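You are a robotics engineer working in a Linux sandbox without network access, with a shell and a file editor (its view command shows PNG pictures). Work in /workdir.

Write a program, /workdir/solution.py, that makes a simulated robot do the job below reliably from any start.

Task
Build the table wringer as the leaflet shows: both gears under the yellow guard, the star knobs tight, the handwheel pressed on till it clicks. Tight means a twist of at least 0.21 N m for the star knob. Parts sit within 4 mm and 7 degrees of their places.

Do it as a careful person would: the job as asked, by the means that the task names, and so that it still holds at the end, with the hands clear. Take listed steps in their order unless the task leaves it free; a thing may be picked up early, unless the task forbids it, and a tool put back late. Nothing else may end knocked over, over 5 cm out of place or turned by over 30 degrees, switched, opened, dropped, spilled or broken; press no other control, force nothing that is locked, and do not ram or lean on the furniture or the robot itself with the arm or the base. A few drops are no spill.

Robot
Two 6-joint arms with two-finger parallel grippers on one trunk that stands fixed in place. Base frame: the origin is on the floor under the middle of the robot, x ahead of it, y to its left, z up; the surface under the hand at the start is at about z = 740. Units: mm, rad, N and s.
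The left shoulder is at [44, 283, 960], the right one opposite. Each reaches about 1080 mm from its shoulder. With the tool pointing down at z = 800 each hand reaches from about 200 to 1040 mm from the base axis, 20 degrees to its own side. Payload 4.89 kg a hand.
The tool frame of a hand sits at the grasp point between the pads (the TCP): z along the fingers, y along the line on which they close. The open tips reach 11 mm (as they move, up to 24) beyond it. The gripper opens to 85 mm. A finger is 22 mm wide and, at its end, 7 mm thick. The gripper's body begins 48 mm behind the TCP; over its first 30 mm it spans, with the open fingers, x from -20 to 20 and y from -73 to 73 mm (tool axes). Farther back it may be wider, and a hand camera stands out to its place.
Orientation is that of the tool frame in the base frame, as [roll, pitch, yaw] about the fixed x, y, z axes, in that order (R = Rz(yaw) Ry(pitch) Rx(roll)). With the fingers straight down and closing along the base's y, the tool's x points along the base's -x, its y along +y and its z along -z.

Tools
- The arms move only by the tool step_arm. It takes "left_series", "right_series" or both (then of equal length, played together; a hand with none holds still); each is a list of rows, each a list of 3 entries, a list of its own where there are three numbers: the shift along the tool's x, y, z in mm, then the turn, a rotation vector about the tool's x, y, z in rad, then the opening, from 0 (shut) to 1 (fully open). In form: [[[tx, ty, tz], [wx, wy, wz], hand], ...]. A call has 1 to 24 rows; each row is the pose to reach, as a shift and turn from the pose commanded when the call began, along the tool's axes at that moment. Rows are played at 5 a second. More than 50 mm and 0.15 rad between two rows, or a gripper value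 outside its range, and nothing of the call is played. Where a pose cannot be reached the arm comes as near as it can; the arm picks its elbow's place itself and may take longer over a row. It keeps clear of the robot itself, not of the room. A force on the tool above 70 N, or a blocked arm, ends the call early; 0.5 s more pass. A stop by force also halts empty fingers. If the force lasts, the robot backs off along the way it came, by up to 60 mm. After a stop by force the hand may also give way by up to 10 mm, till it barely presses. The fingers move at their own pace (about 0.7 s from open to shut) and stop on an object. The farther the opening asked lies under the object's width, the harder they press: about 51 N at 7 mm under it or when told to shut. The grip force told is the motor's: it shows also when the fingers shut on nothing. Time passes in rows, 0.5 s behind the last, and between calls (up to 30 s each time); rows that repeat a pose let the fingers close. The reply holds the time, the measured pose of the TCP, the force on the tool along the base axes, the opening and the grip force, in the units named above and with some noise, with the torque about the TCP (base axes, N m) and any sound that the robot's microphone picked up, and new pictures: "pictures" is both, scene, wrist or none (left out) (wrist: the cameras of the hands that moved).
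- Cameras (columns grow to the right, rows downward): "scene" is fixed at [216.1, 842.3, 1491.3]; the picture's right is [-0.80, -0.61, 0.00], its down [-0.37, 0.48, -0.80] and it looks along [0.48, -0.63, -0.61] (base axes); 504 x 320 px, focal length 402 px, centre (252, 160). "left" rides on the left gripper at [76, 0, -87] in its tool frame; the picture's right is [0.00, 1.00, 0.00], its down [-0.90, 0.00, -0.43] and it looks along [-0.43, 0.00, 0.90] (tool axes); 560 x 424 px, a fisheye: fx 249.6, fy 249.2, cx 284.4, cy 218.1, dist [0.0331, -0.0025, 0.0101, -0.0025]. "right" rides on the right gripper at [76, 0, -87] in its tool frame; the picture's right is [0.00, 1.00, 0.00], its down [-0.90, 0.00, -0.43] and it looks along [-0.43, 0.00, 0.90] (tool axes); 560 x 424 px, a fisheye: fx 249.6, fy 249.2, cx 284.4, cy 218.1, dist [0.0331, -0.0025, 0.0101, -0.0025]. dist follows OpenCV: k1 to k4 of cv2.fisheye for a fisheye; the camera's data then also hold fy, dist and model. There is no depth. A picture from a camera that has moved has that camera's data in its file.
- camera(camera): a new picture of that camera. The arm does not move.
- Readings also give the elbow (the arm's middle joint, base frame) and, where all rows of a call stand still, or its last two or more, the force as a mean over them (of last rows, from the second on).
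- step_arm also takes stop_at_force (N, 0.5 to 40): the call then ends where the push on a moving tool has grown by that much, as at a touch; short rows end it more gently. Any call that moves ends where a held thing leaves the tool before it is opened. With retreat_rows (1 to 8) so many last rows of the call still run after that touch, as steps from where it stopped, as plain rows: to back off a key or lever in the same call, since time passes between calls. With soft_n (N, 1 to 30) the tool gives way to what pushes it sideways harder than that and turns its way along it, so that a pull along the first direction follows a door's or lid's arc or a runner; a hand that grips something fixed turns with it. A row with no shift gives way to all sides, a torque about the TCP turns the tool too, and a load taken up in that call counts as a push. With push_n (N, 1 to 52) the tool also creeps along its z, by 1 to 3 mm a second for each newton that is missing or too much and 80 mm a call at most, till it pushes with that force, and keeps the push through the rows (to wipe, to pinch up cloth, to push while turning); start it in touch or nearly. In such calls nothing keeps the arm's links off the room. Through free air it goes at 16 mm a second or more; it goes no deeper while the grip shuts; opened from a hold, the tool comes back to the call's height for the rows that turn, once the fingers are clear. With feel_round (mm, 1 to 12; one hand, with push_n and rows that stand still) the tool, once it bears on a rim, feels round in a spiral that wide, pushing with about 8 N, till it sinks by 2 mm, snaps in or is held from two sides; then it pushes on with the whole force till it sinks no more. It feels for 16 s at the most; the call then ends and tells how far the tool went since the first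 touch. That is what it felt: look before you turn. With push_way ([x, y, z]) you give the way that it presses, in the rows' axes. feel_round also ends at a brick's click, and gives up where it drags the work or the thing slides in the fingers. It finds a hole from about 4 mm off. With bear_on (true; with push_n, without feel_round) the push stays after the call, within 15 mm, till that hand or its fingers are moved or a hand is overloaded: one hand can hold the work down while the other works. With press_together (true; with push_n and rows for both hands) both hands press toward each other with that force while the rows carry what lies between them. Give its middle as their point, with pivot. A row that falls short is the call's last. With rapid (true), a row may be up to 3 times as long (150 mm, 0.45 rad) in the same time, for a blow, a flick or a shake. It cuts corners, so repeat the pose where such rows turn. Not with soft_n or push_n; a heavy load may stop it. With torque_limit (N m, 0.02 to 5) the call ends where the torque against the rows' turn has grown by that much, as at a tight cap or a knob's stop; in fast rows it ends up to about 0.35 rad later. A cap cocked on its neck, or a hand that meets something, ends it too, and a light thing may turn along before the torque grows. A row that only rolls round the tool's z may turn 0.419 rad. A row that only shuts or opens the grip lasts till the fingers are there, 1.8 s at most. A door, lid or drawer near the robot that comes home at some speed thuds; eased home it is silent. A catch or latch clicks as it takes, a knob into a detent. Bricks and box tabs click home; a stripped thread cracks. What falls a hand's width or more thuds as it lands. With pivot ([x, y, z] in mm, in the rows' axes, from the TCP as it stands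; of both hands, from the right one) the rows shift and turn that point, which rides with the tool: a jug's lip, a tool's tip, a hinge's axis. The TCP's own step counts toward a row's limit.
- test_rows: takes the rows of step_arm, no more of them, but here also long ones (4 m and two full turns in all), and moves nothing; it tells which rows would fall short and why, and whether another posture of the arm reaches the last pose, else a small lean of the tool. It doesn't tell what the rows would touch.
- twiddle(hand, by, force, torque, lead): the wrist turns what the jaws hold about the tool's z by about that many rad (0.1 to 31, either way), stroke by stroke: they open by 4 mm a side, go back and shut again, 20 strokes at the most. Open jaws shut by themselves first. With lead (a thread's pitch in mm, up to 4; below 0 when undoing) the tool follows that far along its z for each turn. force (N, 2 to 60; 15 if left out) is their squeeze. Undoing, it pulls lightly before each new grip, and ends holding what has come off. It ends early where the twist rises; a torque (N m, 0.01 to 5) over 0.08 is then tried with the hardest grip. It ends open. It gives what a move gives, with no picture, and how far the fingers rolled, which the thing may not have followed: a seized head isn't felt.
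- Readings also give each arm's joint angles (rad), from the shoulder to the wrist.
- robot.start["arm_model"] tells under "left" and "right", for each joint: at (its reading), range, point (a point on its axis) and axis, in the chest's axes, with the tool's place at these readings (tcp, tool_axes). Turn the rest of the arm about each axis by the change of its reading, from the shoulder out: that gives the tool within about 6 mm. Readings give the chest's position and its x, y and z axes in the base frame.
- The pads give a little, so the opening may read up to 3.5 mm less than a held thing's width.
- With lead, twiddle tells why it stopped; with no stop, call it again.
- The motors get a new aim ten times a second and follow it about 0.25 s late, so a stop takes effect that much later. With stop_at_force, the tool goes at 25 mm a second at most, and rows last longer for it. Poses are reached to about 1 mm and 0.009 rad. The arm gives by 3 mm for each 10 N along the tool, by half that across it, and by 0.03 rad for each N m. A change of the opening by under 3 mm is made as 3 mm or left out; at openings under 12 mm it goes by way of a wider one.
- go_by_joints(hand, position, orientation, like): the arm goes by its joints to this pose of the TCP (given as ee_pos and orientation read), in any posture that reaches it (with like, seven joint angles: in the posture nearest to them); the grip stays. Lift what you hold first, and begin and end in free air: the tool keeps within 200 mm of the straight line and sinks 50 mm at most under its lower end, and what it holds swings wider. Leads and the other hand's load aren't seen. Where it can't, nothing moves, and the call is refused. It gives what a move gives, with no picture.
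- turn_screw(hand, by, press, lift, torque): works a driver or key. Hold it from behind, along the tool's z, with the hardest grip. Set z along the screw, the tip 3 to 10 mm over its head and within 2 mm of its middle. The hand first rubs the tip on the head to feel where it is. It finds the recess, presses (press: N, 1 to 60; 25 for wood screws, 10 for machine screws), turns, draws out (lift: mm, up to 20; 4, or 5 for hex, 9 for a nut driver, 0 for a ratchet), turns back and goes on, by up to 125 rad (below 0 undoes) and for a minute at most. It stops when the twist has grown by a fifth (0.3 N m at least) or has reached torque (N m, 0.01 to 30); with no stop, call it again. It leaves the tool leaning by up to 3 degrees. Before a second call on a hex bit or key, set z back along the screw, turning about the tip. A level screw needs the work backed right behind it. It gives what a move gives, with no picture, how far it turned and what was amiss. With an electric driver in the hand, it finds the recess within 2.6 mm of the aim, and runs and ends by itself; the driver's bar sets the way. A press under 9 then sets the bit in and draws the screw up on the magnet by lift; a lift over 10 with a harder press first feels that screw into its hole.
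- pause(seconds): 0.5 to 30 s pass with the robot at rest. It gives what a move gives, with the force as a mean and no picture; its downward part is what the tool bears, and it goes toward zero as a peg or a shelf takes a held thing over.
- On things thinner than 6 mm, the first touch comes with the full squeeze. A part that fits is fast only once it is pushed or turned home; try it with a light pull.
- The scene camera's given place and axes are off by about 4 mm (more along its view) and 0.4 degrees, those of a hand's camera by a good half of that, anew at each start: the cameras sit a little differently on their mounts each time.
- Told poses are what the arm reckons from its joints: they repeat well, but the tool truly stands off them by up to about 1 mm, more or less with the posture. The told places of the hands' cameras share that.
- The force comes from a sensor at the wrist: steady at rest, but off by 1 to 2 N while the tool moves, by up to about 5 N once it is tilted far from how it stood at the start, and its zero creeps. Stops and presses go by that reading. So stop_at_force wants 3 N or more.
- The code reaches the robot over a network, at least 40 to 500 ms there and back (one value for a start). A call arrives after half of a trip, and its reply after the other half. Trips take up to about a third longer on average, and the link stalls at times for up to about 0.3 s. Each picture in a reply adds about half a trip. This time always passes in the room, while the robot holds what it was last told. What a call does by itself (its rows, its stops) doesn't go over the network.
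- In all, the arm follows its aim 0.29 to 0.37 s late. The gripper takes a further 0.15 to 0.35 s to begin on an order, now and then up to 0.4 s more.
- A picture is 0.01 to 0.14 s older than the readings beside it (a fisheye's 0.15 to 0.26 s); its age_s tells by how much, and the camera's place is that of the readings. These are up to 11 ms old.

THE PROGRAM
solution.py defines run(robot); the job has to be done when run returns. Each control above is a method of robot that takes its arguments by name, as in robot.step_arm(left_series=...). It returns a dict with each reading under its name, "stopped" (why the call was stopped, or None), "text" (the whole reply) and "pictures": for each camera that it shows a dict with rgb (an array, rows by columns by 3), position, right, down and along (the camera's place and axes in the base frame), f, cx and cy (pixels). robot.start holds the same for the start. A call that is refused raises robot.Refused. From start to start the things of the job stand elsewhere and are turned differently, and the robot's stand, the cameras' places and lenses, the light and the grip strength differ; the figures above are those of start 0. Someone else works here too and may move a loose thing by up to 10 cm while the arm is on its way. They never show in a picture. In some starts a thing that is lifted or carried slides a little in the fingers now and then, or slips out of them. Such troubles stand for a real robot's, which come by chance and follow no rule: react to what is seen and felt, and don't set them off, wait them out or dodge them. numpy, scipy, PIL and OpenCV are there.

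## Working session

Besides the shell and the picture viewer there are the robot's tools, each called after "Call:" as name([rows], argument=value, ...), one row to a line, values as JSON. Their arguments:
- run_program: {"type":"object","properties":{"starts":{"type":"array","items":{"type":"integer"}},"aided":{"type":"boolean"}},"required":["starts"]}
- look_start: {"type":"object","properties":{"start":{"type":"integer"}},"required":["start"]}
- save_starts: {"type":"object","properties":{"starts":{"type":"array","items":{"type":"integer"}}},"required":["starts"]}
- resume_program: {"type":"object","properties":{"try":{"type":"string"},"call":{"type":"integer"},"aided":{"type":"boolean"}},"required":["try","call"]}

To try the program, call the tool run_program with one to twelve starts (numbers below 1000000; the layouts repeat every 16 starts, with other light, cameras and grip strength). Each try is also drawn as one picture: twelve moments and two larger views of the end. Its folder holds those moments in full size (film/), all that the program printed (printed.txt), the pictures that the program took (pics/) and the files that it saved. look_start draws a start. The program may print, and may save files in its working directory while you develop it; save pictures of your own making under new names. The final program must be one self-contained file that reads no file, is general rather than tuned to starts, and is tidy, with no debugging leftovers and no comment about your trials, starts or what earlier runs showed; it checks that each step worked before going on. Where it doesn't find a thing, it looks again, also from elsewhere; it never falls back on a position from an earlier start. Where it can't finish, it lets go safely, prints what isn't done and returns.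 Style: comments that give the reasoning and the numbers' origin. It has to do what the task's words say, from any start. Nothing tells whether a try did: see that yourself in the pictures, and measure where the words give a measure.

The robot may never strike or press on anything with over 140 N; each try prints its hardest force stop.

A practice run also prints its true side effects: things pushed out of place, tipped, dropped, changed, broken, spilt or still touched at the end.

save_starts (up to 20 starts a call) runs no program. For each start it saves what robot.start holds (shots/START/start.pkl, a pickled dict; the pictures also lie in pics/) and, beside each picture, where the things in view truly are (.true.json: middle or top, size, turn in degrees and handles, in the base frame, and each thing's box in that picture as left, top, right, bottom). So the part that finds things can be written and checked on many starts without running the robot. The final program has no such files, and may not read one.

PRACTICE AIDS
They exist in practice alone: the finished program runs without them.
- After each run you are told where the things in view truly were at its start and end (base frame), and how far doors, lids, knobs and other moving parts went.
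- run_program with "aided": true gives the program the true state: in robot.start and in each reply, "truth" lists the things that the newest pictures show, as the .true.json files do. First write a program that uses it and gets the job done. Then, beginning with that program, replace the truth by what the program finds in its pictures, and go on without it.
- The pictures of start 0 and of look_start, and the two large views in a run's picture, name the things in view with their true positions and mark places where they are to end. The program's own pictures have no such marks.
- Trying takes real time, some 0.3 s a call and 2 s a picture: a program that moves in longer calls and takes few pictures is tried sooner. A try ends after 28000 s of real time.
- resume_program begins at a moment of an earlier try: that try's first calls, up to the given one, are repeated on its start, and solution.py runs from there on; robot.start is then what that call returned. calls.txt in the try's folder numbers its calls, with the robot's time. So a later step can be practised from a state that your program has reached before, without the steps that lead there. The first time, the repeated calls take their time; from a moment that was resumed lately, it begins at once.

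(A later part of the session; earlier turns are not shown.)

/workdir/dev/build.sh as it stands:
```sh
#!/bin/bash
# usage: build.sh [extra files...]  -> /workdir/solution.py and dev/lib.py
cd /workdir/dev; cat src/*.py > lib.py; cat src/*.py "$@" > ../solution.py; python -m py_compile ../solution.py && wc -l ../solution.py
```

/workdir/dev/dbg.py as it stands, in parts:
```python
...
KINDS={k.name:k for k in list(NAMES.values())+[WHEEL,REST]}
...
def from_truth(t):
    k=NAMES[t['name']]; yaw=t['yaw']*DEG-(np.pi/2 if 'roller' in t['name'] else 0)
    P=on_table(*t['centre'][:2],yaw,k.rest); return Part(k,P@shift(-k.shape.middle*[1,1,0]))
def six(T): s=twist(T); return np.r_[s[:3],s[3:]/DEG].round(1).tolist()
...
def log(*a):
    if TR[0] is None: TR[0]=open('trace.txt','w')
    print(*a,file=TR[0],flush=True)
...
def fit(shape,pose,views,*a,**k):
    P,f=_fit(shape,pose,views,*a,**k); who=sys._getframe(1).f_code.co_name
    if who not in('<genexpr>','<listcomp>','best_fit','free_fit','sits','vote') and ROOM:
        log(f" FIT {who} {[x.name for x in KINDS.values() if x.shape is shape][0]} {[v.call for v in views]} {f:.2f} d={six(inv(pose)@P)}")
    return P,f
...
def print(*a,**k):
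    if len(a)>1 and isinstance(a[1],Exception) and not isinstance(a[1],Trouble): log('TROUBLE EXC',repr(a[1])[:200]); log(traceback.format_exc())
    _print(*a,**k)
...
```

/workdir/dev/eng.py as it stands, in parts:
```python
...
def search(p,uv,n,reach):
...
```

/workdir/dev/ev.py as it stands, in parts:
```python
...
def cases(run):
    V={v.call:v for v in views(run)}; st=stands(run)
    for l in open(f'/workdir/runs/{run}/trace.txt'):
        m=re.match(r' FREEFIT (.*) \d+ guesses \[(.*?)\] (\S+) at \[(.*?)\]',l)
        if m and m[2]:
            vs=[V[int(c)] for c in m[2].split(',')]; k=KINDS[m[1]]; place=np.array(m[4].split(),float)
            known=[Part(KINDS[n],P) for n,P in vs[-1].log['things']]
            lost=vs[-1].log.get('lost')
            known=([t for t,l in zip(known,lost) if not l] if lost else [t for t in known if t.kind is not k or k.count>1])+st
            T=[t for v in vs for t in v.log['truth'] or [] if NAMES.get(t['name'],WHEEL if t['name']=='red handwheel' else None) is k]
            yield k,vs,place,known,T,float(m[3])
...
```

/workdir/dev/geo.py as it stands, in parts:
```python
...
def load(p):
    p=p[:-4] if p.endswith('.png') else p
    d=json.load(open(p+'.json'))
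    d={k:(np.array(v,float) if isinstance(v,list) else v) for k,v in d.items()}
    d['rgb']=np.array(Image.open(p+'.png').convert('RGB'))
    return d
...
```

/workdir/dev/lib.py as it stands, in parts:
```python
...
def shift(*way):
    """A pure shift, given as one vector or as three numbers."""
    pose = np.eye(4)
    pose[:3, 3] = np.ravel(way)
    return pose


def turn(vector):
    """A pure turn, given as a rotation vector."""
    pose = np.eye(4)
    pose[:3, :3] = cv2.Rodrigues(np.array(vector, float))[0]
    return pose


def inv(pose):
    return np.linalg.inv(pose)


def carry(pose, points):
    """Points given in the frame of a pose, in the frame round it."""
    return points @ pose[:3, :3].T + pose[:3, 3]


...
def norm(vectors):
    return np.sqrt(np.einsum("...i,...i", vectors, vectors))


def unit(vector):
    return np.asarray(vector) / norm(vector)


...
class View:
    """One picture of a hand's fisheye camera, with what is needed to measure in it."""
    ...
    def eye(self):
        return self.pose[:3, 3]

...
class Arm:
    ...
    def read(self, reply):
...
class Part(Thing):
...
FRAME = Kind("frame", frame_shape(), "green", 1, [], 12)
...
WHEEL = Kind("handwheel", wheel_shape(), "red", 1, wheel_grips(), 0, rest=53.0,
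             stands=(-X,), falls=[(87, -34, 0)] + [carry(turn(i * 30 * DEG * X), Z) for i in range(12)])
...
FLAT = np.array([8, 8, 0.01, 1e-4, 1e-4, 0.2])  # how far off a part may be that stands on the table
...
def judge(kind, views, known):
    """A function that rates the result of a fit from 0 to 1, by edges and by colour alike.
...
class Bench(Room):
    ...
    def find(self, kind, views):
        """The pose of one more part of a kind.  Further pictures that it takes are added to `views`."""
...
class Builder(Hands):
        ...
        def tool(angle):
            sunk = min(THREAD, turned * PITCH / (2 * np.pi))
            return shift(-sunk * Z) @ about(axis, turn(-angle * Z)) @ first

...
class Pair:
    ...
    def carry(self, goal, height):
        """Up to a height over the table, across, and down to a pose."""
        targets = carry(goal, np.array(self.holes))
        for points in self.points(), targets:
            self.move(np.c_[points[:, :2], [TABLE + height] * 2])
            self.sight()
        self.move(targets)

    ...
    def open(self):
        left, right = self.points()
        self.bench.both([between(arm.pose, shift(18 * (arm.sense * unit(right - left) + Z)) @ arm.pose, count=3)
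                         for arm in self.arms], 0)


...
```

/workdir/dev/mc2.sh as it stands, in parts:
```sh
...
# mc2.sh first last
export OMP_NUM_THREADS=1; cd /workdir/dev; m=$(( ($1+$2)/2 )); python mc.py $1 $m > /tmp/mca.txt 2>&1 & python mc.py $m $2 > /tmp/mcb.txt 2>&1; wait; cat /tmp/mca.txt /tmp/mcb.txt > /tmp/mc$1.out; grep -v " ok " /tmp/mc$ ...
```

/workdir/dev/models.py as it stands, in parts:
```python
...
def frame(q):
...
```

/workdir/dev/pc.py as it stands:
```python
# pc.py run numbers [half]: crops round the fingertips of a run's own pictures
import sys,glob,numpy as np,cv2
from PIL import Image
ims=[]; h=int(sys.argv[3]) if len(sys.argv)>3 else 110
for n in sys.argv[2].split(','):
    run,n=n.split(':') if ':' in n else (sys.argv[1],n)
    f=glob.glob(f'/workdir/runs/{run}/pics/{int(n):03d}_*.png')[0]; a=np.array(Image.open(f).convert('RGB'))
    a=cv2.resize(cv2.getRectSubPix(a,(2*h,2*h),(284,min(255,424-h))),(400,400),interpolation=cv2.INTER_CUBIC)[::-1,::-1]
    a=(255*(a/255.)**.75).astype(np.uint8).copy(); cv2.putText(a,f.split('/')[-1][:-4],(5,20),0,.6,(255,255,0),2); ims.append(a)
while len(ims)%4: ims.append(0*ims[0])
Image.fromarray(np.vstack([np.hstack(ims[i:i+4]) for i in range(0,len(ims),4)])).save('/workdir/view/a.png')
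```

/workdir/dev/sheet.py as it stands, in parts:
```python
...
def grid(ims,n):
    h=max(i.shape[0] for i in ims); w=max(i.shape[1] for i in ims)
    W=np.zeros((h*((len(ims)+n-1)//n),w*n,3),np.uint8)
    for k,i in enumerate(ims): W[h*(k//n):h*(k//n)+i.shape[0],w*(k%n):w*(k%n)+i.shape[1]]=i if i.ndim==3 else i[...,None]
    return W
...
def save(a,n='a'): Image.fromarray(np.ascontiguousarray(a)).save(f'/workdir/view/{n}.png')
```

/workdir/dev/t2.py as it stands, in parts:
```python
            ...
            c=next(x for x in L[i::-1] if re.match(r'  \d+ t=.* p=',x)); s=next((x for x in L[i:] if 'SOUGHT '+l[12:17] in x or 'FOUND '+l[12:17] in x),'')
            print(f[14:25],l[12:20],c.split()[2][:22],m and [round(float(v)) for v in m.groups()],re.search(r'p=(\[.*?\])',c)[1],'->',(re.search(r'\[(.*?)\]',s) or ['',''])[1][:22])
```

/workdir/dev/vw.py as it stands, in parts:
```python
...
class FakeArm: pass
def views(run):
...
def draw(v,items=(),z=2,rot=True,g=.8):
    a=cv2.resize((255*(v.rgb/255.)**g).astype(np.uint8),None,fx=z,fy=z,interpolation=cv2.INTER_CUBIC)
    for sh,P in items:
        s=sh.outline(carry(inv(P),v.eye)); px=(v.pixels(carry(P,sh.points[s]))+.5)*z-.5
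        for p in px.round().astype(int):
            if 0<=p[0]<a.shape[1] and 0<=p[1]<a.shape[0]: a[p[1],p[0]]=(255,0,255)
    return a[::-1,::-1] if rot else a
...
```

View /workdir/view/a.png

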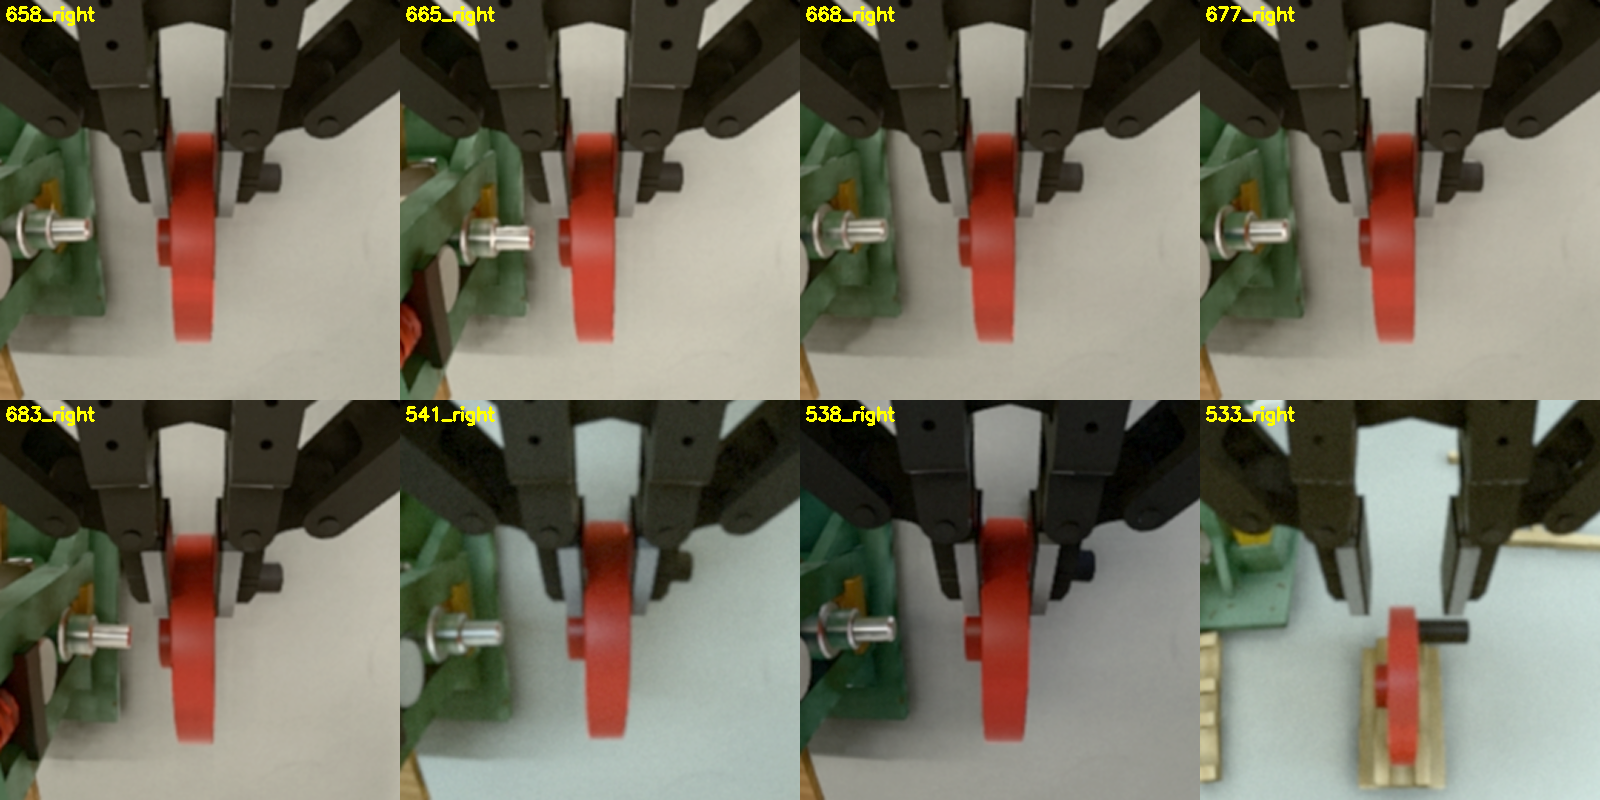

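```bash
cd /workdir/dev; cat vw.py | head -40; grep -n "mount=True" -B12 -A6 src/*.py | sed -n 1,80p; grep -n "sight_load" src/*.py; ls ../runs/*/views.pkl | wc -l; grep -l "LOAD moved" ../runs/*/trace.txt | wc -l; grep -h -A3 "FIT sight_load handwheel" ../runs/0[34]*/trace.txt | grep -E "LOAD|sight_load" | head -70
```

```text
# offline access to logged views of a run:  V=views('012_start13'); draw(V[i],[(shape,pose)])
import sys,pickle,glob,json; sys.path.insert(0,'/workdir')
from solution import *
from PIL import Image
class FakeArm: pass
def views(run):
    L=pickle.load(open(f'/workdir/runs/{run}/views.pkl','rb'))
    fs=[f for f in sorted(glob.glob(f'/workdir/runs/{run}/pics/*.png'),key=lambda f:int(f.split('/')[-1].split('_')[0])) if 'scene' not in f][-len(L):]
    out=[]
    for l,f in zip(L,fs):
        j=json.load(open(f[:-3]+'json')); j['rgb']=np.array(Image.open(f).convert('RGB'))
        a=FakeArm(); a.pose=l['tool']; a.opening=l['opening']; a.mount=l['mount']; a.side=l['side']
        v=View(j,a); v.log=l; v.call=l['call']; v.file=f; out.append(v)
    return out
def draw(v,items=(),z=2,rot=True,g=.8):
    a=cv2.resize((255*(v.rgb/255.)**g).astype(np.uint8),None,fx=z,fy=z,interpolation=cv2.INTER_CUBIC)
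    for sh,P in items:
        s=sh.outline(carry(inv(P),v.eye)); px=(v.pixels(carry(P,sh.points[s]))+.5)*z-.5
        for p in px.round().astype(int):
            if 0<=p[0]<a.shape[1] and 0<=p[1]<a.shape[0]: a[p[1],p[0]]=(255,0,255)
    return a[::-1,::-1] if rot else a
def grid(ims,n):
    h=max(i.shape[0] for i in ims); w=max(i.shape[1] for i in ims)
    W=np.zeros((h*((len(ims)+n-1)//n),w*n,3),np.uint8)
    for k,i in enumerate(ims): W[h*(k//n):h*(k//n)+i.shape[0],w*(k%n):w*(k%n)+i.shape[1]]=i if i.ndim==3 else i[...,None]
    return W
def save(a,n='a'): Image.fromarray(np.ascontiguousarray(a)).save(f'/workdir/view/{n}.png')
if __name__=='__main__':
    V=views(sys.argv[1]); cs=[int(c) for c in sys.argv[2].split(',')] if len(sys.argv)>2 else [v.call for v in V]
    print([v.call for v in V]); z=float(sys.argv[3]) if len(sys.argv)>3 else 1
    ims=[]
    for v in V:
        if v.call in cs:
            a=draw(v,[(KINDS[n].shape,P) for n,P in v.log['things']] if len(sys.argv)>4 else [],z).copy(); cv2.putText(a,str(v.call),(5,20),0,.7,(255,255,0),2); ims.append(a)
    save(grid(ims,int(3.4/z)))
src/75_bench.py-99-            vote += unit(view.eye - foot) @ pose[:3, 0] * (0.65 - saturation)
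src/75_bench.py-100-        return pose if vote >= 0 else pose @ turn(np.pi * Z)
src/75_bench.py-101-
src/75_bench.py-102-    def calibrate(self, arm):
src/75_bench.py-103-        """Finds how the camera sits on the hand, from pictures of the frame with the hand turned."""
src/75_bench.py-104-        side, (x, y, _) = -arm.sense, self.frame.middle
src/75_bench.py-105-        place = shift(min(x - 50, 810), y + side * 140, TABLE + 225)
src/75_bench.py-106-        views = self.views_from(arm, [
src/75_bench.py-107-            place @ turn(-lean * DEG * Y) @ turn(-side * tilt * DEG * X) @ DOWN @ turn(side * roll * DEG * Z)
src/75_bench.py-108-            for lean, tilt, roll in [(15, 0, -150), (15, 0, -70), (15, 0, 0), (15, 0, 80), (35, 0, 0), (10, 30, 60)]])
src/75_bench.py-109-        pose, found = fit(FRAME.shape, self.frame.pose, views, FLAT, (8, 6, 4, 3))
src/75_bench.py-110-        if len(views) >= 3:
src/75_bench.py:111:            pose, found = fit(FRAME.shape, pose, views, FLAT, (6, 4, 3, 2, 2, 1.5, 1.5), mount=True)
src/75_bench.py-112-        if found < PRESENT:
src/75_bench.py-113-            arm.mount = np.eye(4)
src/75_bench.py-114-            raise Trouble("the frame is not where it was seen")
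src/75_bench.py-115-        self.frame.pose = pose
src/75_bench.py-116-        return views
src/75_bench.py-117-
src/75_bench.py:230:    def sight_load(self, arm, view):
src/80_handling.py:61:        self.sight_load(arm, arm.look())
src/85_build.py:187:        self.sight_load(arm, view)
118
28
 FIT sight_load handwheel [448] 0.95 d=[0.1, -0.3, 0.6, -0.1, 0.0, 0.0]
 FIT sight_load handwheel [453] 1.00 d=[-0.1, 0.2, 0.7, 0.1, 0.0, -0.0]
 FIT sight_load handwheel [501] 0.59 d=[0.4, -0.5, -0.4, -0.4, -0.1, 0.1]
 FIT sight_load handwheel [548] 0.99 d=[-0.3, 0.2, 0.2, 0.1, 0.0, -0.2]
 FIT sight_load handwheel [477] 1.00 d=[-0.2, -0.6, 0.5, -0.3, 0.0, -0.1]
 FIT sight_load handwheel [540] 0.44 d=[0.1, -0.1, -0.5, -0.1, -0.0, 0.0]
 LOAD moved [0.0, 4.8, -5.1, 1.4, 0.0, -0.0]
 FIT sight_load handwheel [490] 0.94 d=[0.2, -1.9, 0.1, -1.0, -0.0, 0.0]
 FIT sight_load handwheel [679] 0.68 d=[0.3, 2.5, 0.0, 1.3, -0.1, -0.0]
 FIT sight_load handwheel [482] 0.99 d=[-0.2, -0.3, 0.2, -0.2, -0.0, -0.1]
 FIT sight_load handwheel [455] 1.00 d=[-0.2, -1.0, 0.5, -0.5, 0.0, -0.0]
 FIT sight_load handwheel [456] 0.97 d=[-0.1, -0.3, 0.4, -0.2, -0.0, -0.1]
 FIT sight_load handwheel [576] 1.00 d=[-0.2, -0.1, 0.7, -0.0, -0.0, -0.1]
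 FIT sight_load handwheel [535] 0.99 d=[-0.1, 1.4, 0.2, 0.8, 0.0, -0.0]
 FIT sight_load handwheel [1514] 0.66 d=[0.1, 1.7, -1.4, -1.1, 0.0, -0.0]
 FIT sight_load handwheel [895] 0.96 d=[0.0, 0.2, 0.8, 0.1, 0.0, 0.0]
 FIT sight_load handwheel [454] 1.00 d=[-0.2, 0.2, 0.3, 0.1, 0.0, -0.1]
 FIT sight_load handwheel [561] 0.97 d=[-0.0, -0.7, 0.5, -0.5, -0.0, -0.1]
 FIT sight_load handwheel [532] 0.99 d=[-0.1, 0.2, 0.5, 0.1, 0.1, -0.0]
 FIT sight_load handwheel [453] 0.98 d=[0.1, -0.6, 0.3, -0.4, -0.0, 0.0]
 FIT sight_load handwheel [507] 0.97 d=[0.0, -1.1, -0.0, -0.6, 0.0, 0.0]
 FIT sight_load handwheel [453] 0.96 d=[0.3, -0.5, 0.4, -0.4, -0.0, 0.0]
 FIT sight_load handwheel [462] 1.00 d=[-0.2, 0.1, -0.0, 0.0, 0.1, -0.1]
 FIT sight_load handwheel [520] 0.90 d=[-0.3, 0.3, 0.3, 0.2, -0.0, -0.1]
 FIT sight_load handwheel [489] 0.93 d=[0.1, -0.6, 0.5, -0.3, -0.1, -0.0]
 FIT sight_load handwheel [457] 0.97 d=[-0.2, 0.4, 0.5, 0.2, -0.0, -0.1]
 FIT sight_load handwheel [462] 0.97 d=[-0.1, -0.8, 0.4, -0.5, -0.0, -0.0]
 FIT sight_load handwheel [515] 0.97 d=[-0.0, -0.8, 0.2, -0.6, -0.0, -0.0]
 FIT sight_load handwheel [673] 1.00 d=[-0.2, 0.4, 0.4, 0.2, -0.0, -0.1]
 FIT sight_load handwheel [438] 0.90 d=[0.3, -0.0, 0.6, -0.0, -0.0, 0.1]
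 FIT sight_load handwheel [557] 0.71 d=[-0.1, -1.3, -0.3, -0.7, 0.0, -0.1]
 LOAD moved [-0.1, -1.9, -2.8, -3.7, 0.0, -0.1]
 FIT sight_load handwheel [505] 0.74 d=[0.0, -0.0, 0.2, -0.0, -0.1, -0.0]
 FIT sight_load handwheel [491] 0.93 d=[0.1, -0.2, 0.7, -0.1, 0.0, 0.0]
 FIT sight_load handwheel [508] 0.95 d=[-0.5, 0.6, 0.7, 0.3, 0.2, -0.2]
 FIT sight_load handwheel [523] 0.99 d=[-0.2, 0.5, 0.6, 0.3, 0.0, -0.1]
 FIT sight_load handwheel [463] 0.99 d=[0.2, -0.1, 0.7, -0.1, -0.0, 0.0]
 FIT sight_load handwheel [508] 0.96 d=[0.3, -0.4, 0.4, -0.3, -0.0, 0.0]
 FIT sight_load handwheel [464] 0.92 d=[-0.2, -0.1, 0.5, -0.1, 0.0, -0.1]
 FIT sight_load handwheel [491] 0.91 d=[0.3, 0.2, 0.6, 0.1, -0.0, 0.1]
 FIT sight_load handwheel [497] 0.98 d=[-0.3, 0.9, -0.6, 0.5, 0.1, -0.1]
```

```bash
cd /workdir/dev; ./build.sh dbg.py; cat > sl.py <<'E'
from vw import *
import sys
def raw(run,side,frame):
    """views of an un-logged run; mount from calibration views"""
    ref=[v for v in views('041_start80') if v.arm.side==side][3]; C=inv(ref.tool)@ref.told
    a=FakeArm(); a.mount=np.eye(4); a.side=side
    def get(n,opening):
        f=glob.glob(f'/workdir/runs/{run}/pics/{n:03d}_{side}.png')[0]
        j=json.load(open(f[:-3]+'json')); j['rgb']=np.array(Image.open(f).convert('RGB')); a.pose=np.eye(4); a.opening=opening
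        v=View(j,a); v.tool=v.told@inv(C); return v
    ns=sorted(int(f.split('/')[-1][:3]) for f in glob.glob(f'/workdir/runs/{run}/pics/0[0-4]?_{side}.png'))[1:]
    V=[get(n,85) for n in ns]
    P=from_truth(dict(name='wringer frame',centre=frame[:2],yaw=frame[2])).pose
    P,f=fit(FRAME.shape,P,V,FLAT,(8,6,4,3)); P,f=fit(FRAME.shape,P,V,FLAT,(6,4,3,2,2,1.5,1.5),mount=True); print('mount',six(a.mount),f)
    return get
def cands(kind,pose,view,known=()):
    closing=view.tool[:3,1]
    pads,level=shift(carry(view.tool,12*Z)),unit(np.cross(closing,Z+1e-3)); pads[:3,:3]=np.c_[level,closing,np.cross(level,closing)]
    merit,swing=judge(kind,[view],list(known)),min(0.04,4/kind.shape.size.max())
    still=fit(kind.shape,pose,[view],[1,0.3,1,0.003,0.02,0.005],(5,3,2,1.5),axes=pads)
    S=[fit(kind.shape,pads@shift(z*Z)@turn(i*swing*Y)@inv(pads)@pose,[view],[1,0.3,2,0.003,swing/2,0.005],(5,3,2,1.5),axes=pads) for z in(-12,-8,-4,0,4) for i in(-1,0,1)]
    slid=max(S,key=merit)
    d=lambda r:(carry(r[0],kind.shape.middle)-carry(pose,kind.shape.middle)).round(1)
    return f"still f{still[1]:.2f} m{merit(still):.2f} {d(still)} | slid f{slid[1]:.2f} m{merit(slid):.2f} {d(slid)} gain {merit(slid)-merit(still):.2f}"
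if __name__=='__main__':
    IH=[]
    for r in sorted(glob.glob('/workdir/runs/0[34]*/views.pkl')):
        run=r.split('/')[-2]; L=pickle.load(open(r,'rb'))
        if not any(l['load']=='handwheel' for l in L): continue
        v=[v for v in views(run) if v.log['load']=='handwheel'][0]
        known=[Part(KINDS[n],P) for n,P in v.log['things'] if n!='handwheel']
        print(run,v.call,six(v.log['in_hand']),cands(WHEEL,v.tool@v.log['in_hand'],v,known),flush=True); IH.append(v.log['in_hand'])
    pickle.dump(IH,open('ih.pkl','wb'))
E
time python sl.py
```

```text
2842 ../solution.pyTraceback (most recent call last):
  File "/workdir/dev/sl.py", line 30, in <module>
    v=[v for v in views(run) if v.log['load']=='handwheel'][0]
      ~~~~~~~~~~~~~~~~~~~~~~~~~~~~~~~~~~~~~~~~~~~~~~~~~~~~~^^^
IndexError: list index out of range

real	0m1.638s
user	0m1.899s
sys	0m0.116s
```

```bash
cd /workdir/dev; sed -i "s|        v=\[v for v in views(run) if v.log\['load'\]=='handwheel'\]\[0\]|        if len(glob.glob(f'/workdir/runs/{run}/pics/*.png'))<len(L): continue\n&|" sl.py; time python sl.py; ls -d ../runs/*/pics | wc -l; df -h /workdir | tail -1
```

```text
040_start69 1514 [-0.5, 0.0, 49.7, 46.8, -46.8, -80.9] still f0.66 m0.62 [-0.8 -0.1 -2. ] | slid f0.67 m0.67 [-2.  -0.1 -3.4] gain 0.06
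040_start70 895 [0.5, 0.0, 50.4, 127.2, -127.2, -0.3] still f0.96 m0.94 [-0.5 -0.   0.7] | slid f1.00 m0.96 [-0.2 -0.   0.7] gain 0.02
041_start80 454 [-0.0, -0.0, 49.8, 127.1, -127.1, -0.3] still f1.00 m0.95 [-0.1  0.2  0.3] | slid f1.00 m0.96 [0.4 0.2 0.2] gain 0.01
041_start81 561 [0.5, 0.0, 50.1, 127.1, -127.1, -0.3] still f0.97 m0.94 [-0.8 -0.1 -0.3] | slid f0.97 m0.94 [-0.9 -0.1 -0.2] gain 0.00
041_start83 532 [-0.5, -0.0, 49.6, 127.3, -127.3, -0.0] still f0.99 m0.94 [-0.3  0.1  0.5] | slid f0.99 m0.95 [0.2 0.1 0.2] gain 0.00
041_start84 453 [0.5, -0.0, 49.3, 127.2, -127.2, -0.2] still f0.98 m0.93 [-0.7 -0.1 -0.3] | slid f0.98 m0.94 [-0.1 -0.1 -0.6] gain 0.01
041_start85 507 [0.7, 0.0, 48.9, 127.2, -127.2, -0.1] still f0.97 m0.94 [-0.7 -0.  -0.8] | slid f0.97 m0.94 [-0.6 -0.  -0.9] gain -0.00
041_start86 453 [0.5, 0.0, 50.1, 127.1, -127.1, -0.4] still f0.96 m0.93 [-0.6 -0.3 -0.2] | slid f1.00 m0.94 [-1.1 -0.2 -0.1] gain 0.01
041_start87 462 [-0.1, 0.0, 50.5, -127.2, 127.2, -0.2] still f1.00 m0.94 [ 0.  -0.2 -0.1] | slid f1.00 m0.94 [ 0.2 -0.2 -0.7] gain 0.00
041_start88 520 [0.6, -0.0, 49.7, 127.2, -127.2, -0.1] still f0.90 m0.89 [-0.1  0.3  0.5] | slid f0.96 m0.92 [-0.8  0.2  0.7] gain 0.03
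041_start89 489 [0.1, -0.0, 49.7, 127.2, -127.2, -0.3] still f0.93 m0.92 [-0.7 -0.  -0.1] | slid f0.93 m0.92 [-0.8 -0.  -0.1] gain -0.00
041_start90 457 [-0.1, -0.0, 49.6, 127.2, -127.2, -0.3] still f0.97 m0.90 [-0.1  0.2  0.6] | slid f0.98 m0.91 [-0.2  0.2  0.6] gain 0.01
041_start91 462 [-0.1, -0.0, 50.2, -127.1, 127.1, -0.3] still f0.97 m0.92 [-0.9  0.1 -0.4] | slid f0.97 m0.92 [-1.5  0.2 -0.2] gain -0.00
042_start100 515 [0.1, -0.0, 49.6, 127.2, -127.2, -0.1] still f0.97 m0.94 [-0.7  0.  -0.5] | slid f0.97 m0.94 [-0.7  0.  -0.5] gain 0.00
042_start101 673 [1.0, 0.0, 49.3, 127.2, -127.2, -0.2] still f1.00 m0.95 [-0.1  0.2  0.5] | slid f0.98 m0.95 [0.2 0.2 0.5] gain 0.00
042_start102 438 [0.2, 0.0, 49.5, -127.2, 127.2, -0.2] still f0.90 m0.88 [-0.4 -0.4  0.4] | slid f0.91 m0.89 [ 0.1 -0.3  0.2] gain 0.00
042_start103 557 [0.4, -0.0, 50.1, -127.2, 127.2, -0.2] still f0.71 m0.74 [ 1.1 -0.2  0.8] | slid f0.95 m0.94 [ 3.3 -0.2 -0.4] gain 0.20
042_start92 495 [-2.9, -0.0, 33.0, 14.1, -103.4, 18.2] still f0.92 m0.87 [-1.1 -0.6 -1. ] | slid f0.94 m0.88 [-1.4 -0.8 -1.1] gain 0.01
042_start93 491 [-0.4, -0.0, 49.8, -127.1, 127.1, -0.4] still f0.93 m0.93 [-0.7 -0.   0.3] | slid f0.94 m0.93 [-1.2 -0.   0.6] gain -0.01
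042_start94 508 [0.3, 0.0, 50.0, 127.3, -127.3, -0.0] still f0.95 m0.92 [-0.9 -0.5 -0. ] | slid f0.98 m0.94 [-1.2 -0.5  0.8] gain 0.01
042_start95 523 [0.8, -0.0, 49.7, 127.3, -127.3, -0.1] still f0.99 m0.92 [-0.1  0.2  0.8] | slid f0.98 m0.92 [0.2 0.2 0.8] gain 0.00
042_start96 463 [0.2, 0.0, 50.1, 127.3, -127.3, -0.0] still f0.99 m0.96 [-0.6 -0.1  0.4] | slid f0.98 m0.96 [-0.2 -0.1  0.3] gain -0.00
042_start97 508 [0.7, 0.0, 49.3, -127.2, 127.2, -0.2] still f0.96 m0.92 [-0.5 -0.3 -0. ] | slid f1.00 m0.95 [-0.2 -0.3 -0.1] gain 0.03
042_start98 464 [0.5, 0.0, 50.1, 127.2, -127.2, -0.1] still f0.92 m0.91 [-0.3 -0.1  0.4] | slid f0.93 m0.93 [ 0.1 -0.2 -0.2] gain 0.02
042_start99 491 [-0.2, -0.0, 49.4, -127.1, 127.1, -0.3] still f0.91 m0.89 [-0.3 -0.3  0.6] | slid f0.91 m0.89 [ 0.1 -0.4  0.3] gain 0.01
049_start110 497 [-0.3, -0.0, 50.1, 127.2, -127.2, -0.1] still f0.98 m0.92 [-0.1 -0.3 -1. ] | slid f0.99 m0.95 [ 0.4 -0.3 -2.1] gain 0.03
106
/dev/vda        252G  5.8G   76G   8% /
real	0m56.451s
user	0m46.633s
sys	0m3.297s
```

```bash
cd /workdir/dev; grep -o "wringer frame middle [^;]*" -r ../runs/059_start135/* 2>/dev/null | head -2; ls ../shots | head -20; cat > sl2.py <<'E'
from sl import *
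IH=pickle.load(open('ih.pkl','rb'))
def fr(s): 
    t=[t for f in glob.glob(f'/workdir/shots/{s}/pics/*scene*.true.json') for t in (lambda j: j if isinstance(j,list) else j.get('things',j))(json.load(open(f))) if t['name']=='wringer frame'][0]; return [*t['centre'][:2],t['yaw']]
ims=[]
for run,frame,ns in [('067_start142',[868,-65,98],[559,569,578]),('059_start135',fr(135%16),[658,668,677]),('067_start146',[860,-75,85],[541])]:
    get=raw(run,'right',frame)
    for n in ns:
        v=get(n,11)
        for ih in IH[3],IH[8]: print(run,n,cands(WHEEL,v.tool@ih,v))
    ims.append(draw(v,[(WHEEL.shape,v.tool@IH[3])],4)[300:1200,850:1400])
save(grid(ims,3))
E
python sl2.py
```

```text
0
1
10
11
12
13
14
15
2
3
4
5
6
7
8
9
mount [0.4, -0.6, 0.8, -0.1, 0.2, 0.2] 0.6408428258720301
067_start142 559 still f0.56 m0.66 [-0.3  0.  -0.7] | slid f0.87 m0.87 [ 2.7 -0.1 -4.6] gain 0.21
067_start142 559 still f0.71 m0.74 [ 0.   0.  -0.4] | slid f0.87 m0.86 [ 2.8 -0.1 -4.2] gain 0.12
067_start142 569 still f0.43 m0.55 [-0.4  0.2 -0.5] | slid f0.51 m0.63 [ 2.4  0.2 -4.3] gain 0.08
067_start142 569 still f0.45 m0.57 [-0.1  0.2 -0.3] | slid f0.51 m0.63 [ 2.6  0.2 -3.9] gain 0.07
067_start142 578 still f0.33 m0.49 [-0.5  0.2 -0.5] | slid f0.48 m0.60 [ 2.3  0.2 -4.4] gain 0.11
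067_start142 578 still f0.37 m0.52 [-0.1  0.2 -0.3] | slid f0.46 m0.59 [ 2.6  0.2 -4. ] gain 0.07
mount [-2.3, -1.2, -3.1, 0.1, -0.1, -0.2] 0.6752293592005338
059_start135 658 still f0.78 m0.75 [ 0.5  0.  -0. ] | slid f1.00 m0.95 [ 3.3 -0.1 -3.2] gain 0.20
059_start135 658 still f0.78 m0.76 [0.8 0.  0.3] | slid f0.99 m0.94 [ 3.5 -0.1 -2.7] gain 0.18
059_start135 668 still f0.66 m0.68 [0.6 0.2 0.1] | slid f0.94 m0.90 [ 3.5  0.1 -3.2] gain 0.22
059_start135 668 still f0.71 m0.71 [0.9 0.2 0.4] | slid f0.95 m0.91 [ 3.6  0.1 -2.8] gain 0.20
059_start135 677 still f0.66 m0.68 [0.6 0.2 0.2] | slid f0.89 m0.88 [ 3.5  0.2 -3.2] gain 0.20
059_start135 677 still f0.67 m0.69 [0.9 0.2 0.5] | slid f0.90 m0.89 [ 3.7  0.2 -2.8] gain 0.20
mount [1.5, -2.1, -3.6, -0.2, 0.2, 0.3] 0.5855747899929107
067_start146 541 still f0.99 m0.95 [-1.3  0.1 -0.4] | slid f0.98 m0.96 [-1.4  0.2 -0.4] gain 0.01
067_start146 541 still f0.99 m0.95 [-1.   0.1 -0.1] | slid f0.98 m0.95 [-1.4  0.2  0.9] gain 0.00
```

View /workdir/view/a.png

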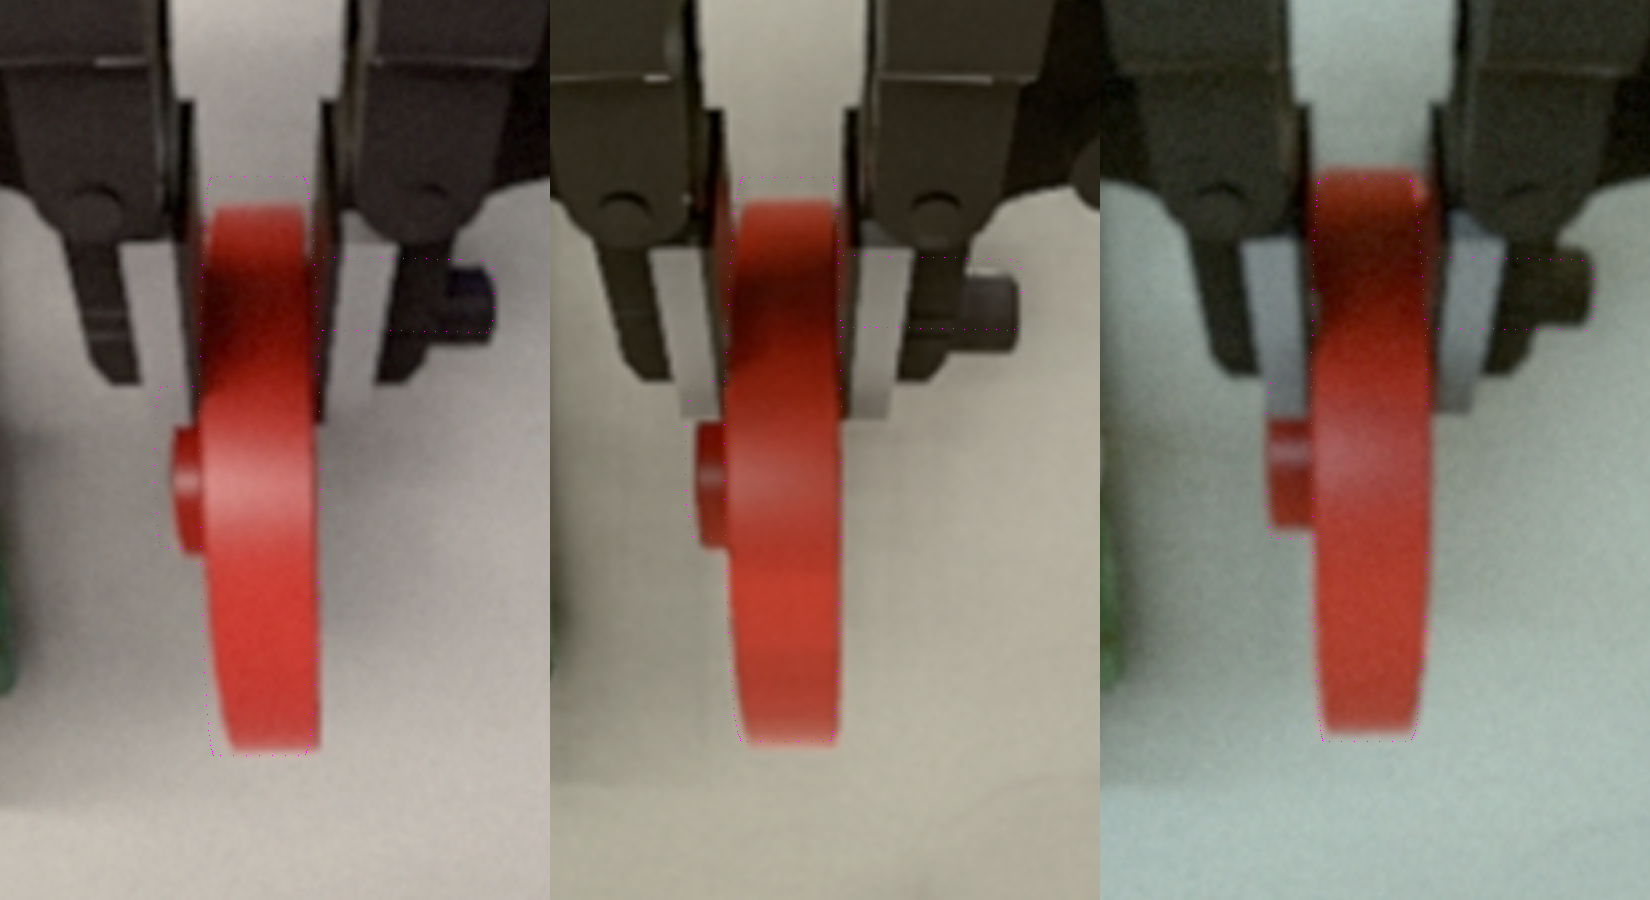

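```bash
cd /workdir/dev; nproc; cat > sl3.py <<'E'
import os; os.environ['OMP_NUM_THREADS']=os.environ['OPENBLAS_NUM_THREADS']='1'
from sl import *
import re,multiprocessing as mp
def one(r):
    run=r.split('/')[-2]; L=pickle.load(open(r,'rb')); out=[]
    if len(glob.glob(f'/workdir/runs/{run}/pics/*.png'))<len(L): return out
    tr=open(f'/workdir/runs/{run}/trace.txt').read()
    for v in views(run):
        k=v.log['load']
        m=re.search(r'FIT sight_load .* \[%d\]'%v.call,tr)
        if not k or not m: continue
        nxt=tr[m.end():]; nxt=nxt[:nxt.find('FIT sight_load')]
        sl=re.search(r'SLIDE [a-z ]+ (True|False) (\[.*\])',nxt)
        P=v.tool@v.log['in_hand']
        known=[Part(KINDS[n],Q) for n,Q in v.log['things'] if not(n==k and norm(Q[:3,3]-P[:3,3])<5)]
        s=cands(KINDS[k],P,v,known); a,b=[np.array(x.split(),float) for x in re.findall(r'\[(.*?)\]',s)]
        out.append((k,float(s.split()[-1]),norm(a-b),f"{run} {v.call} {s} feel={nxt.count('feel_round')} {sl[1]+sl[2] if sl else ''}"))
    return out
if __name__=='__main__':
    R=sum(mp.Pool(4).map(one,sorted(glob.glob('/workdir/runs/04*/views.pkl')),1),[]); pickle.dump(R,open('sl3.pkl','wb'))
    for k in sorted({r[0] for r in R}):
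        S=[r for r in R if r[0]==k]; print(k,len(S),'gain pct',np.percentile([r[1] for r in S],[50,75,90]).round(2))
        for r in sorted(S):
            if 0.04<r[1]<=0.15 and r[2]>1.8: print('    ',r[3])
E
time python sl3.py
```

```text
2
Still running in the background as job /tmp/bash_jobs.1000/e5f31d4cff99 (pid 9801).
```

```bash
ps aux | grep sl3 | head; for i in $(seq 55); do [ -f /tmp/bash_jobs.1000/e5f31d4cff99/rc ] && break; sleep 10; done; cat /tmp/bash_jobs.1000/e5f31d4cff99/std*
```

```text
agent    10004  0.0  0.0   4320  2680 ?        S    08:47   0:00 grep sl3
2
```

```bash
kill -- -$(cat /tmp/bash_jobs.1000/e5f31d4cff99/pid); sleep 2; cd /workdir/dev; python - <<'E'
s=open('vw.py').read()
s=s.replace("def views(run):","def views(run,keep=lambda l:True):").replace("    for l,f in zip(L,fs):\n","    for l,f in zip(L,fs):\n        if not keep(l): continue\n"); open('vw.py','w').write(s)
s=open('sl3.py').read()
s=s.replace("views(run)","views(run,lambda l:l['load'])").replace("mp.Pool(4)","mp.Pool(2,maxtasksperchild=1)").replace("runs/04*/","runs/04[12]*/"); open('sl3.py','w').write(s)
E
time timeout 570 python sl3.py
```

```text
black block 51 gain pct [0.01 0.02 0.03]
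blue roller 24 gain pct [0.01 0.02 0.03]
     041_start86 149 still f0.80 m0.75 [-0.1 -1.   1.3] | slid f0.84 m0.85 [ 0.6 -0.2 -0.8] gain 0.10 feel=0 True[0.3, 0.4, 0.6, 0.0, 0.7, 0.2]
bronze block 62 gain pct [0.01 0.03 0.04]
cream roller 24 gain pct [0.01 0.02 0.03]
drip pan 29 gain pct [0.05 0.09 0.12]
     041_start86 112 still f0.51 m0.51 [-0.  -0.4 -0.3] | slid f0.56 m0.56 [-0.3  0.3 -2.4] gain 0.05 feel=0 True[0.7, -0.2, -0.5, -0.2, -0.1, 0.0]
     042_start103 91 still f0.60 m0.60 [-0.4  0.3  0.1] | slid f0.67 m0.67 [ 0.1 -0.1 -3.9] gain 0.07 feel=0 True[-0.1, 0.7, 0.2, 0.0, 0.4, 0.1]
     041_start84 105 still f0.65 m0.65 [ 0.2 -1.4 -0.5] | slid f0.73 m0.73 [-0.4 -0.1 -3. ] gain 0.08 feel=0 True[0.3, 0.5, -0.1, -0.1, -0.5, -0.2]
     041_start81 163 still f0.66 m0.66 [ 0.5 -0.3 -0.5] | slid f0.74 m0.74 [-0.2  0.2 -3.6] gain 0.08 feel=0 True[0.4, -0.4, -0.5, -0.1, -0.2, -0.0]
     041_start83 125 still f0.58 m0.58 [ 0.5  0.4 -0.7] | slid f0.65 m0.65 [-0.2 -0.6 -4.6] gain 0.08 feel=0 True[0.1, 1.0, 2.2, 0.1, 0.5, -0.0]
     042_start96 101 still f0.49 m0.49 [-0.  -0.3 -0.2] | slid f0.57 m0.57 [-0.3 -0.2 -2.1] gain 0.09 feel=0 True[-0.1, -0.5, -0.2, -0.1, 0.1, 0.4]
     041_start87 93 still f0.66 m0.66 [-0.1  0.7 -0.8] | slid f0.75 m0.75 [-0.2  0.  -4.9] gain 0.09 feel=0 True[0.6, -0.1, -0.6, -0.2, -0.4, 0.1]
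     042_start93 109 still f0.66 m0.66 [ 0.1  0.1 -0.2] | slid f0.77 m0.77 [-0.6 -0.7 -2.8] gain 0.10 feel=0 True[-0.4, 0.6, -0.3, -0.2, 0.2, 0.2]
     042_start102 94 still f0.62 m0.62 [-0.  -0.1 -0.3] | slid f0.72 m0.72 [-0.2 -0.9 -4.1] gain 0.10 feel=0 True[0.2, 0.6, -0.3, 0.1, -0.1, -0.1]
     042_start101 171 still f0.55 m0.55 [-0.1 -0.7  0.2] | slid f0.65 m0.65 [ 0.3 -0.1 -2.8] gain 0.11 feel=0 True[0.1, -0.3, 0.1, 0.0, -0.1, -0.1]
     042_start92 99 still f0.43 m0.43 [-0.2  0.2  0.2] | slid f0.54 m0.54 [-0.5  0.5 -3.9] gain 0.12 feel=0 True[-1.1, -0.6, 1.1, -0.1, 0.6, 0.3]
     041_start85 167 still f0.67 m0.67 [ 0.1 -1.1 -1. ] | slid f0.81 m0.81 [-0.3 -0.5 -3.7] gain 0.13 feel=0 True[0.1, 0.1, -0.8, 0.2, -0.1, -0.0]
     041_start88 134 still f0.41 m0.41 [0.1 1.  2.2] | slid f0.55 m0.55 [-0.3  1.  -6.2] gain 0.13 feel=0 True[-0.8, 0.3, 1.6, 0.3, 0.4, 0.1]
feed board 50 gain pct [0.01 0.01 0.02]
     042_start102 400 still f0.71 m0.68 [-0.5  0.4 -3.4] | slid f0.94 m0.83 [-0.2  0.5 -5.4] gain 0.15 feel=0 
guard 34 gain pct [0.01 0.04 0.08]
     042_start95 289 still f0.68 m0.75 [-0.1  0.2 -0.3] | slid f0.72 m0.80 [ 0.1  0.8 -2.1] gain 0.05 feel=0 True[-1.5, 0.1, -0.7, -0.0, 0.2, 0.3]
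     041_start87 217 still f0.89 m0.70 [ 0.3  0.3 -0.2] | slid f0.93 m0.75 [ 0.6  0.7 -4.1] gain 0.05 feel=0 
     041_start88 275 still f0.68 m0.71 [ 0.  -0.7 -0.6] | slid f0.75 m0.78 [-0.2  0.  -3.3] gain 0.07 feel=1 True[1.6, -0.3, -0.3, 0.3, -0.1, 0.3]
     041_start81 312 still f0.59 m0.70 [ 0.7 -1.5 -2.3] | slid f0.76 m0.82 [-0.1  0.7 -6.6] gain 0.12 feel=1 True[1.2, -0.5, 1.4, 0.0, 0.1, 0.2]
handwheel 23 gain pct [0.   0.01 0.03]
spring 54 gain pct [0.02 0.04 0.08]
     041_start87 181 still f0.38 m0.63 [-0.1  0.1 -0.3] | slid f0.54 m0.73 [ 1.   0.2 -2.3] gain 0.10 feel=0 True[0.5, 0.0, -0.6, -0.0, -0.1, -0.3]
star knob 52 gain pct [0.   0.02 0.03]
top bar 24 gain pct [0.01 0.01 0.03]
real	1m36.360s
user	2m53.718s
sys	0m2.825s
```

```bash
cd /workdir/dev; python pc.py 059_start135 347,356,359,368,375,412,067_start146:272,067_start151:270 130; ls ../runs/059_start135/pics | grep png | awk -F_ '$1>325 && $1<420' | tr '\n' ' '
```

```text
329_left.png 331_left.png 334_left.png 338_right.png 347_right.png 356_right.png 359_right.png 365_right.png 368_right.png 375_right.png 387_left.png 389_left.png 393_right.png 395_right.png 397_right.png 400_left.png 402_left.png 406_right.png 412_right.png 419_right.png Traceback (most recent call last):
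  File "/workdir/dev/pc.py", line 7, in <module>
    f=glob.glob(f'/workdir/runs/{run}/pics/{int(n):03d}_*.png')[0]; a=np.array(Image.open(f).convert('RGB'))
      ~~~~~~~~~~~~~~~~~~~~~~~~~~~~~~~~~~~~~~~~~~~~~~~~~~~~~~~~~^^^
IndexError: list index out of range
```

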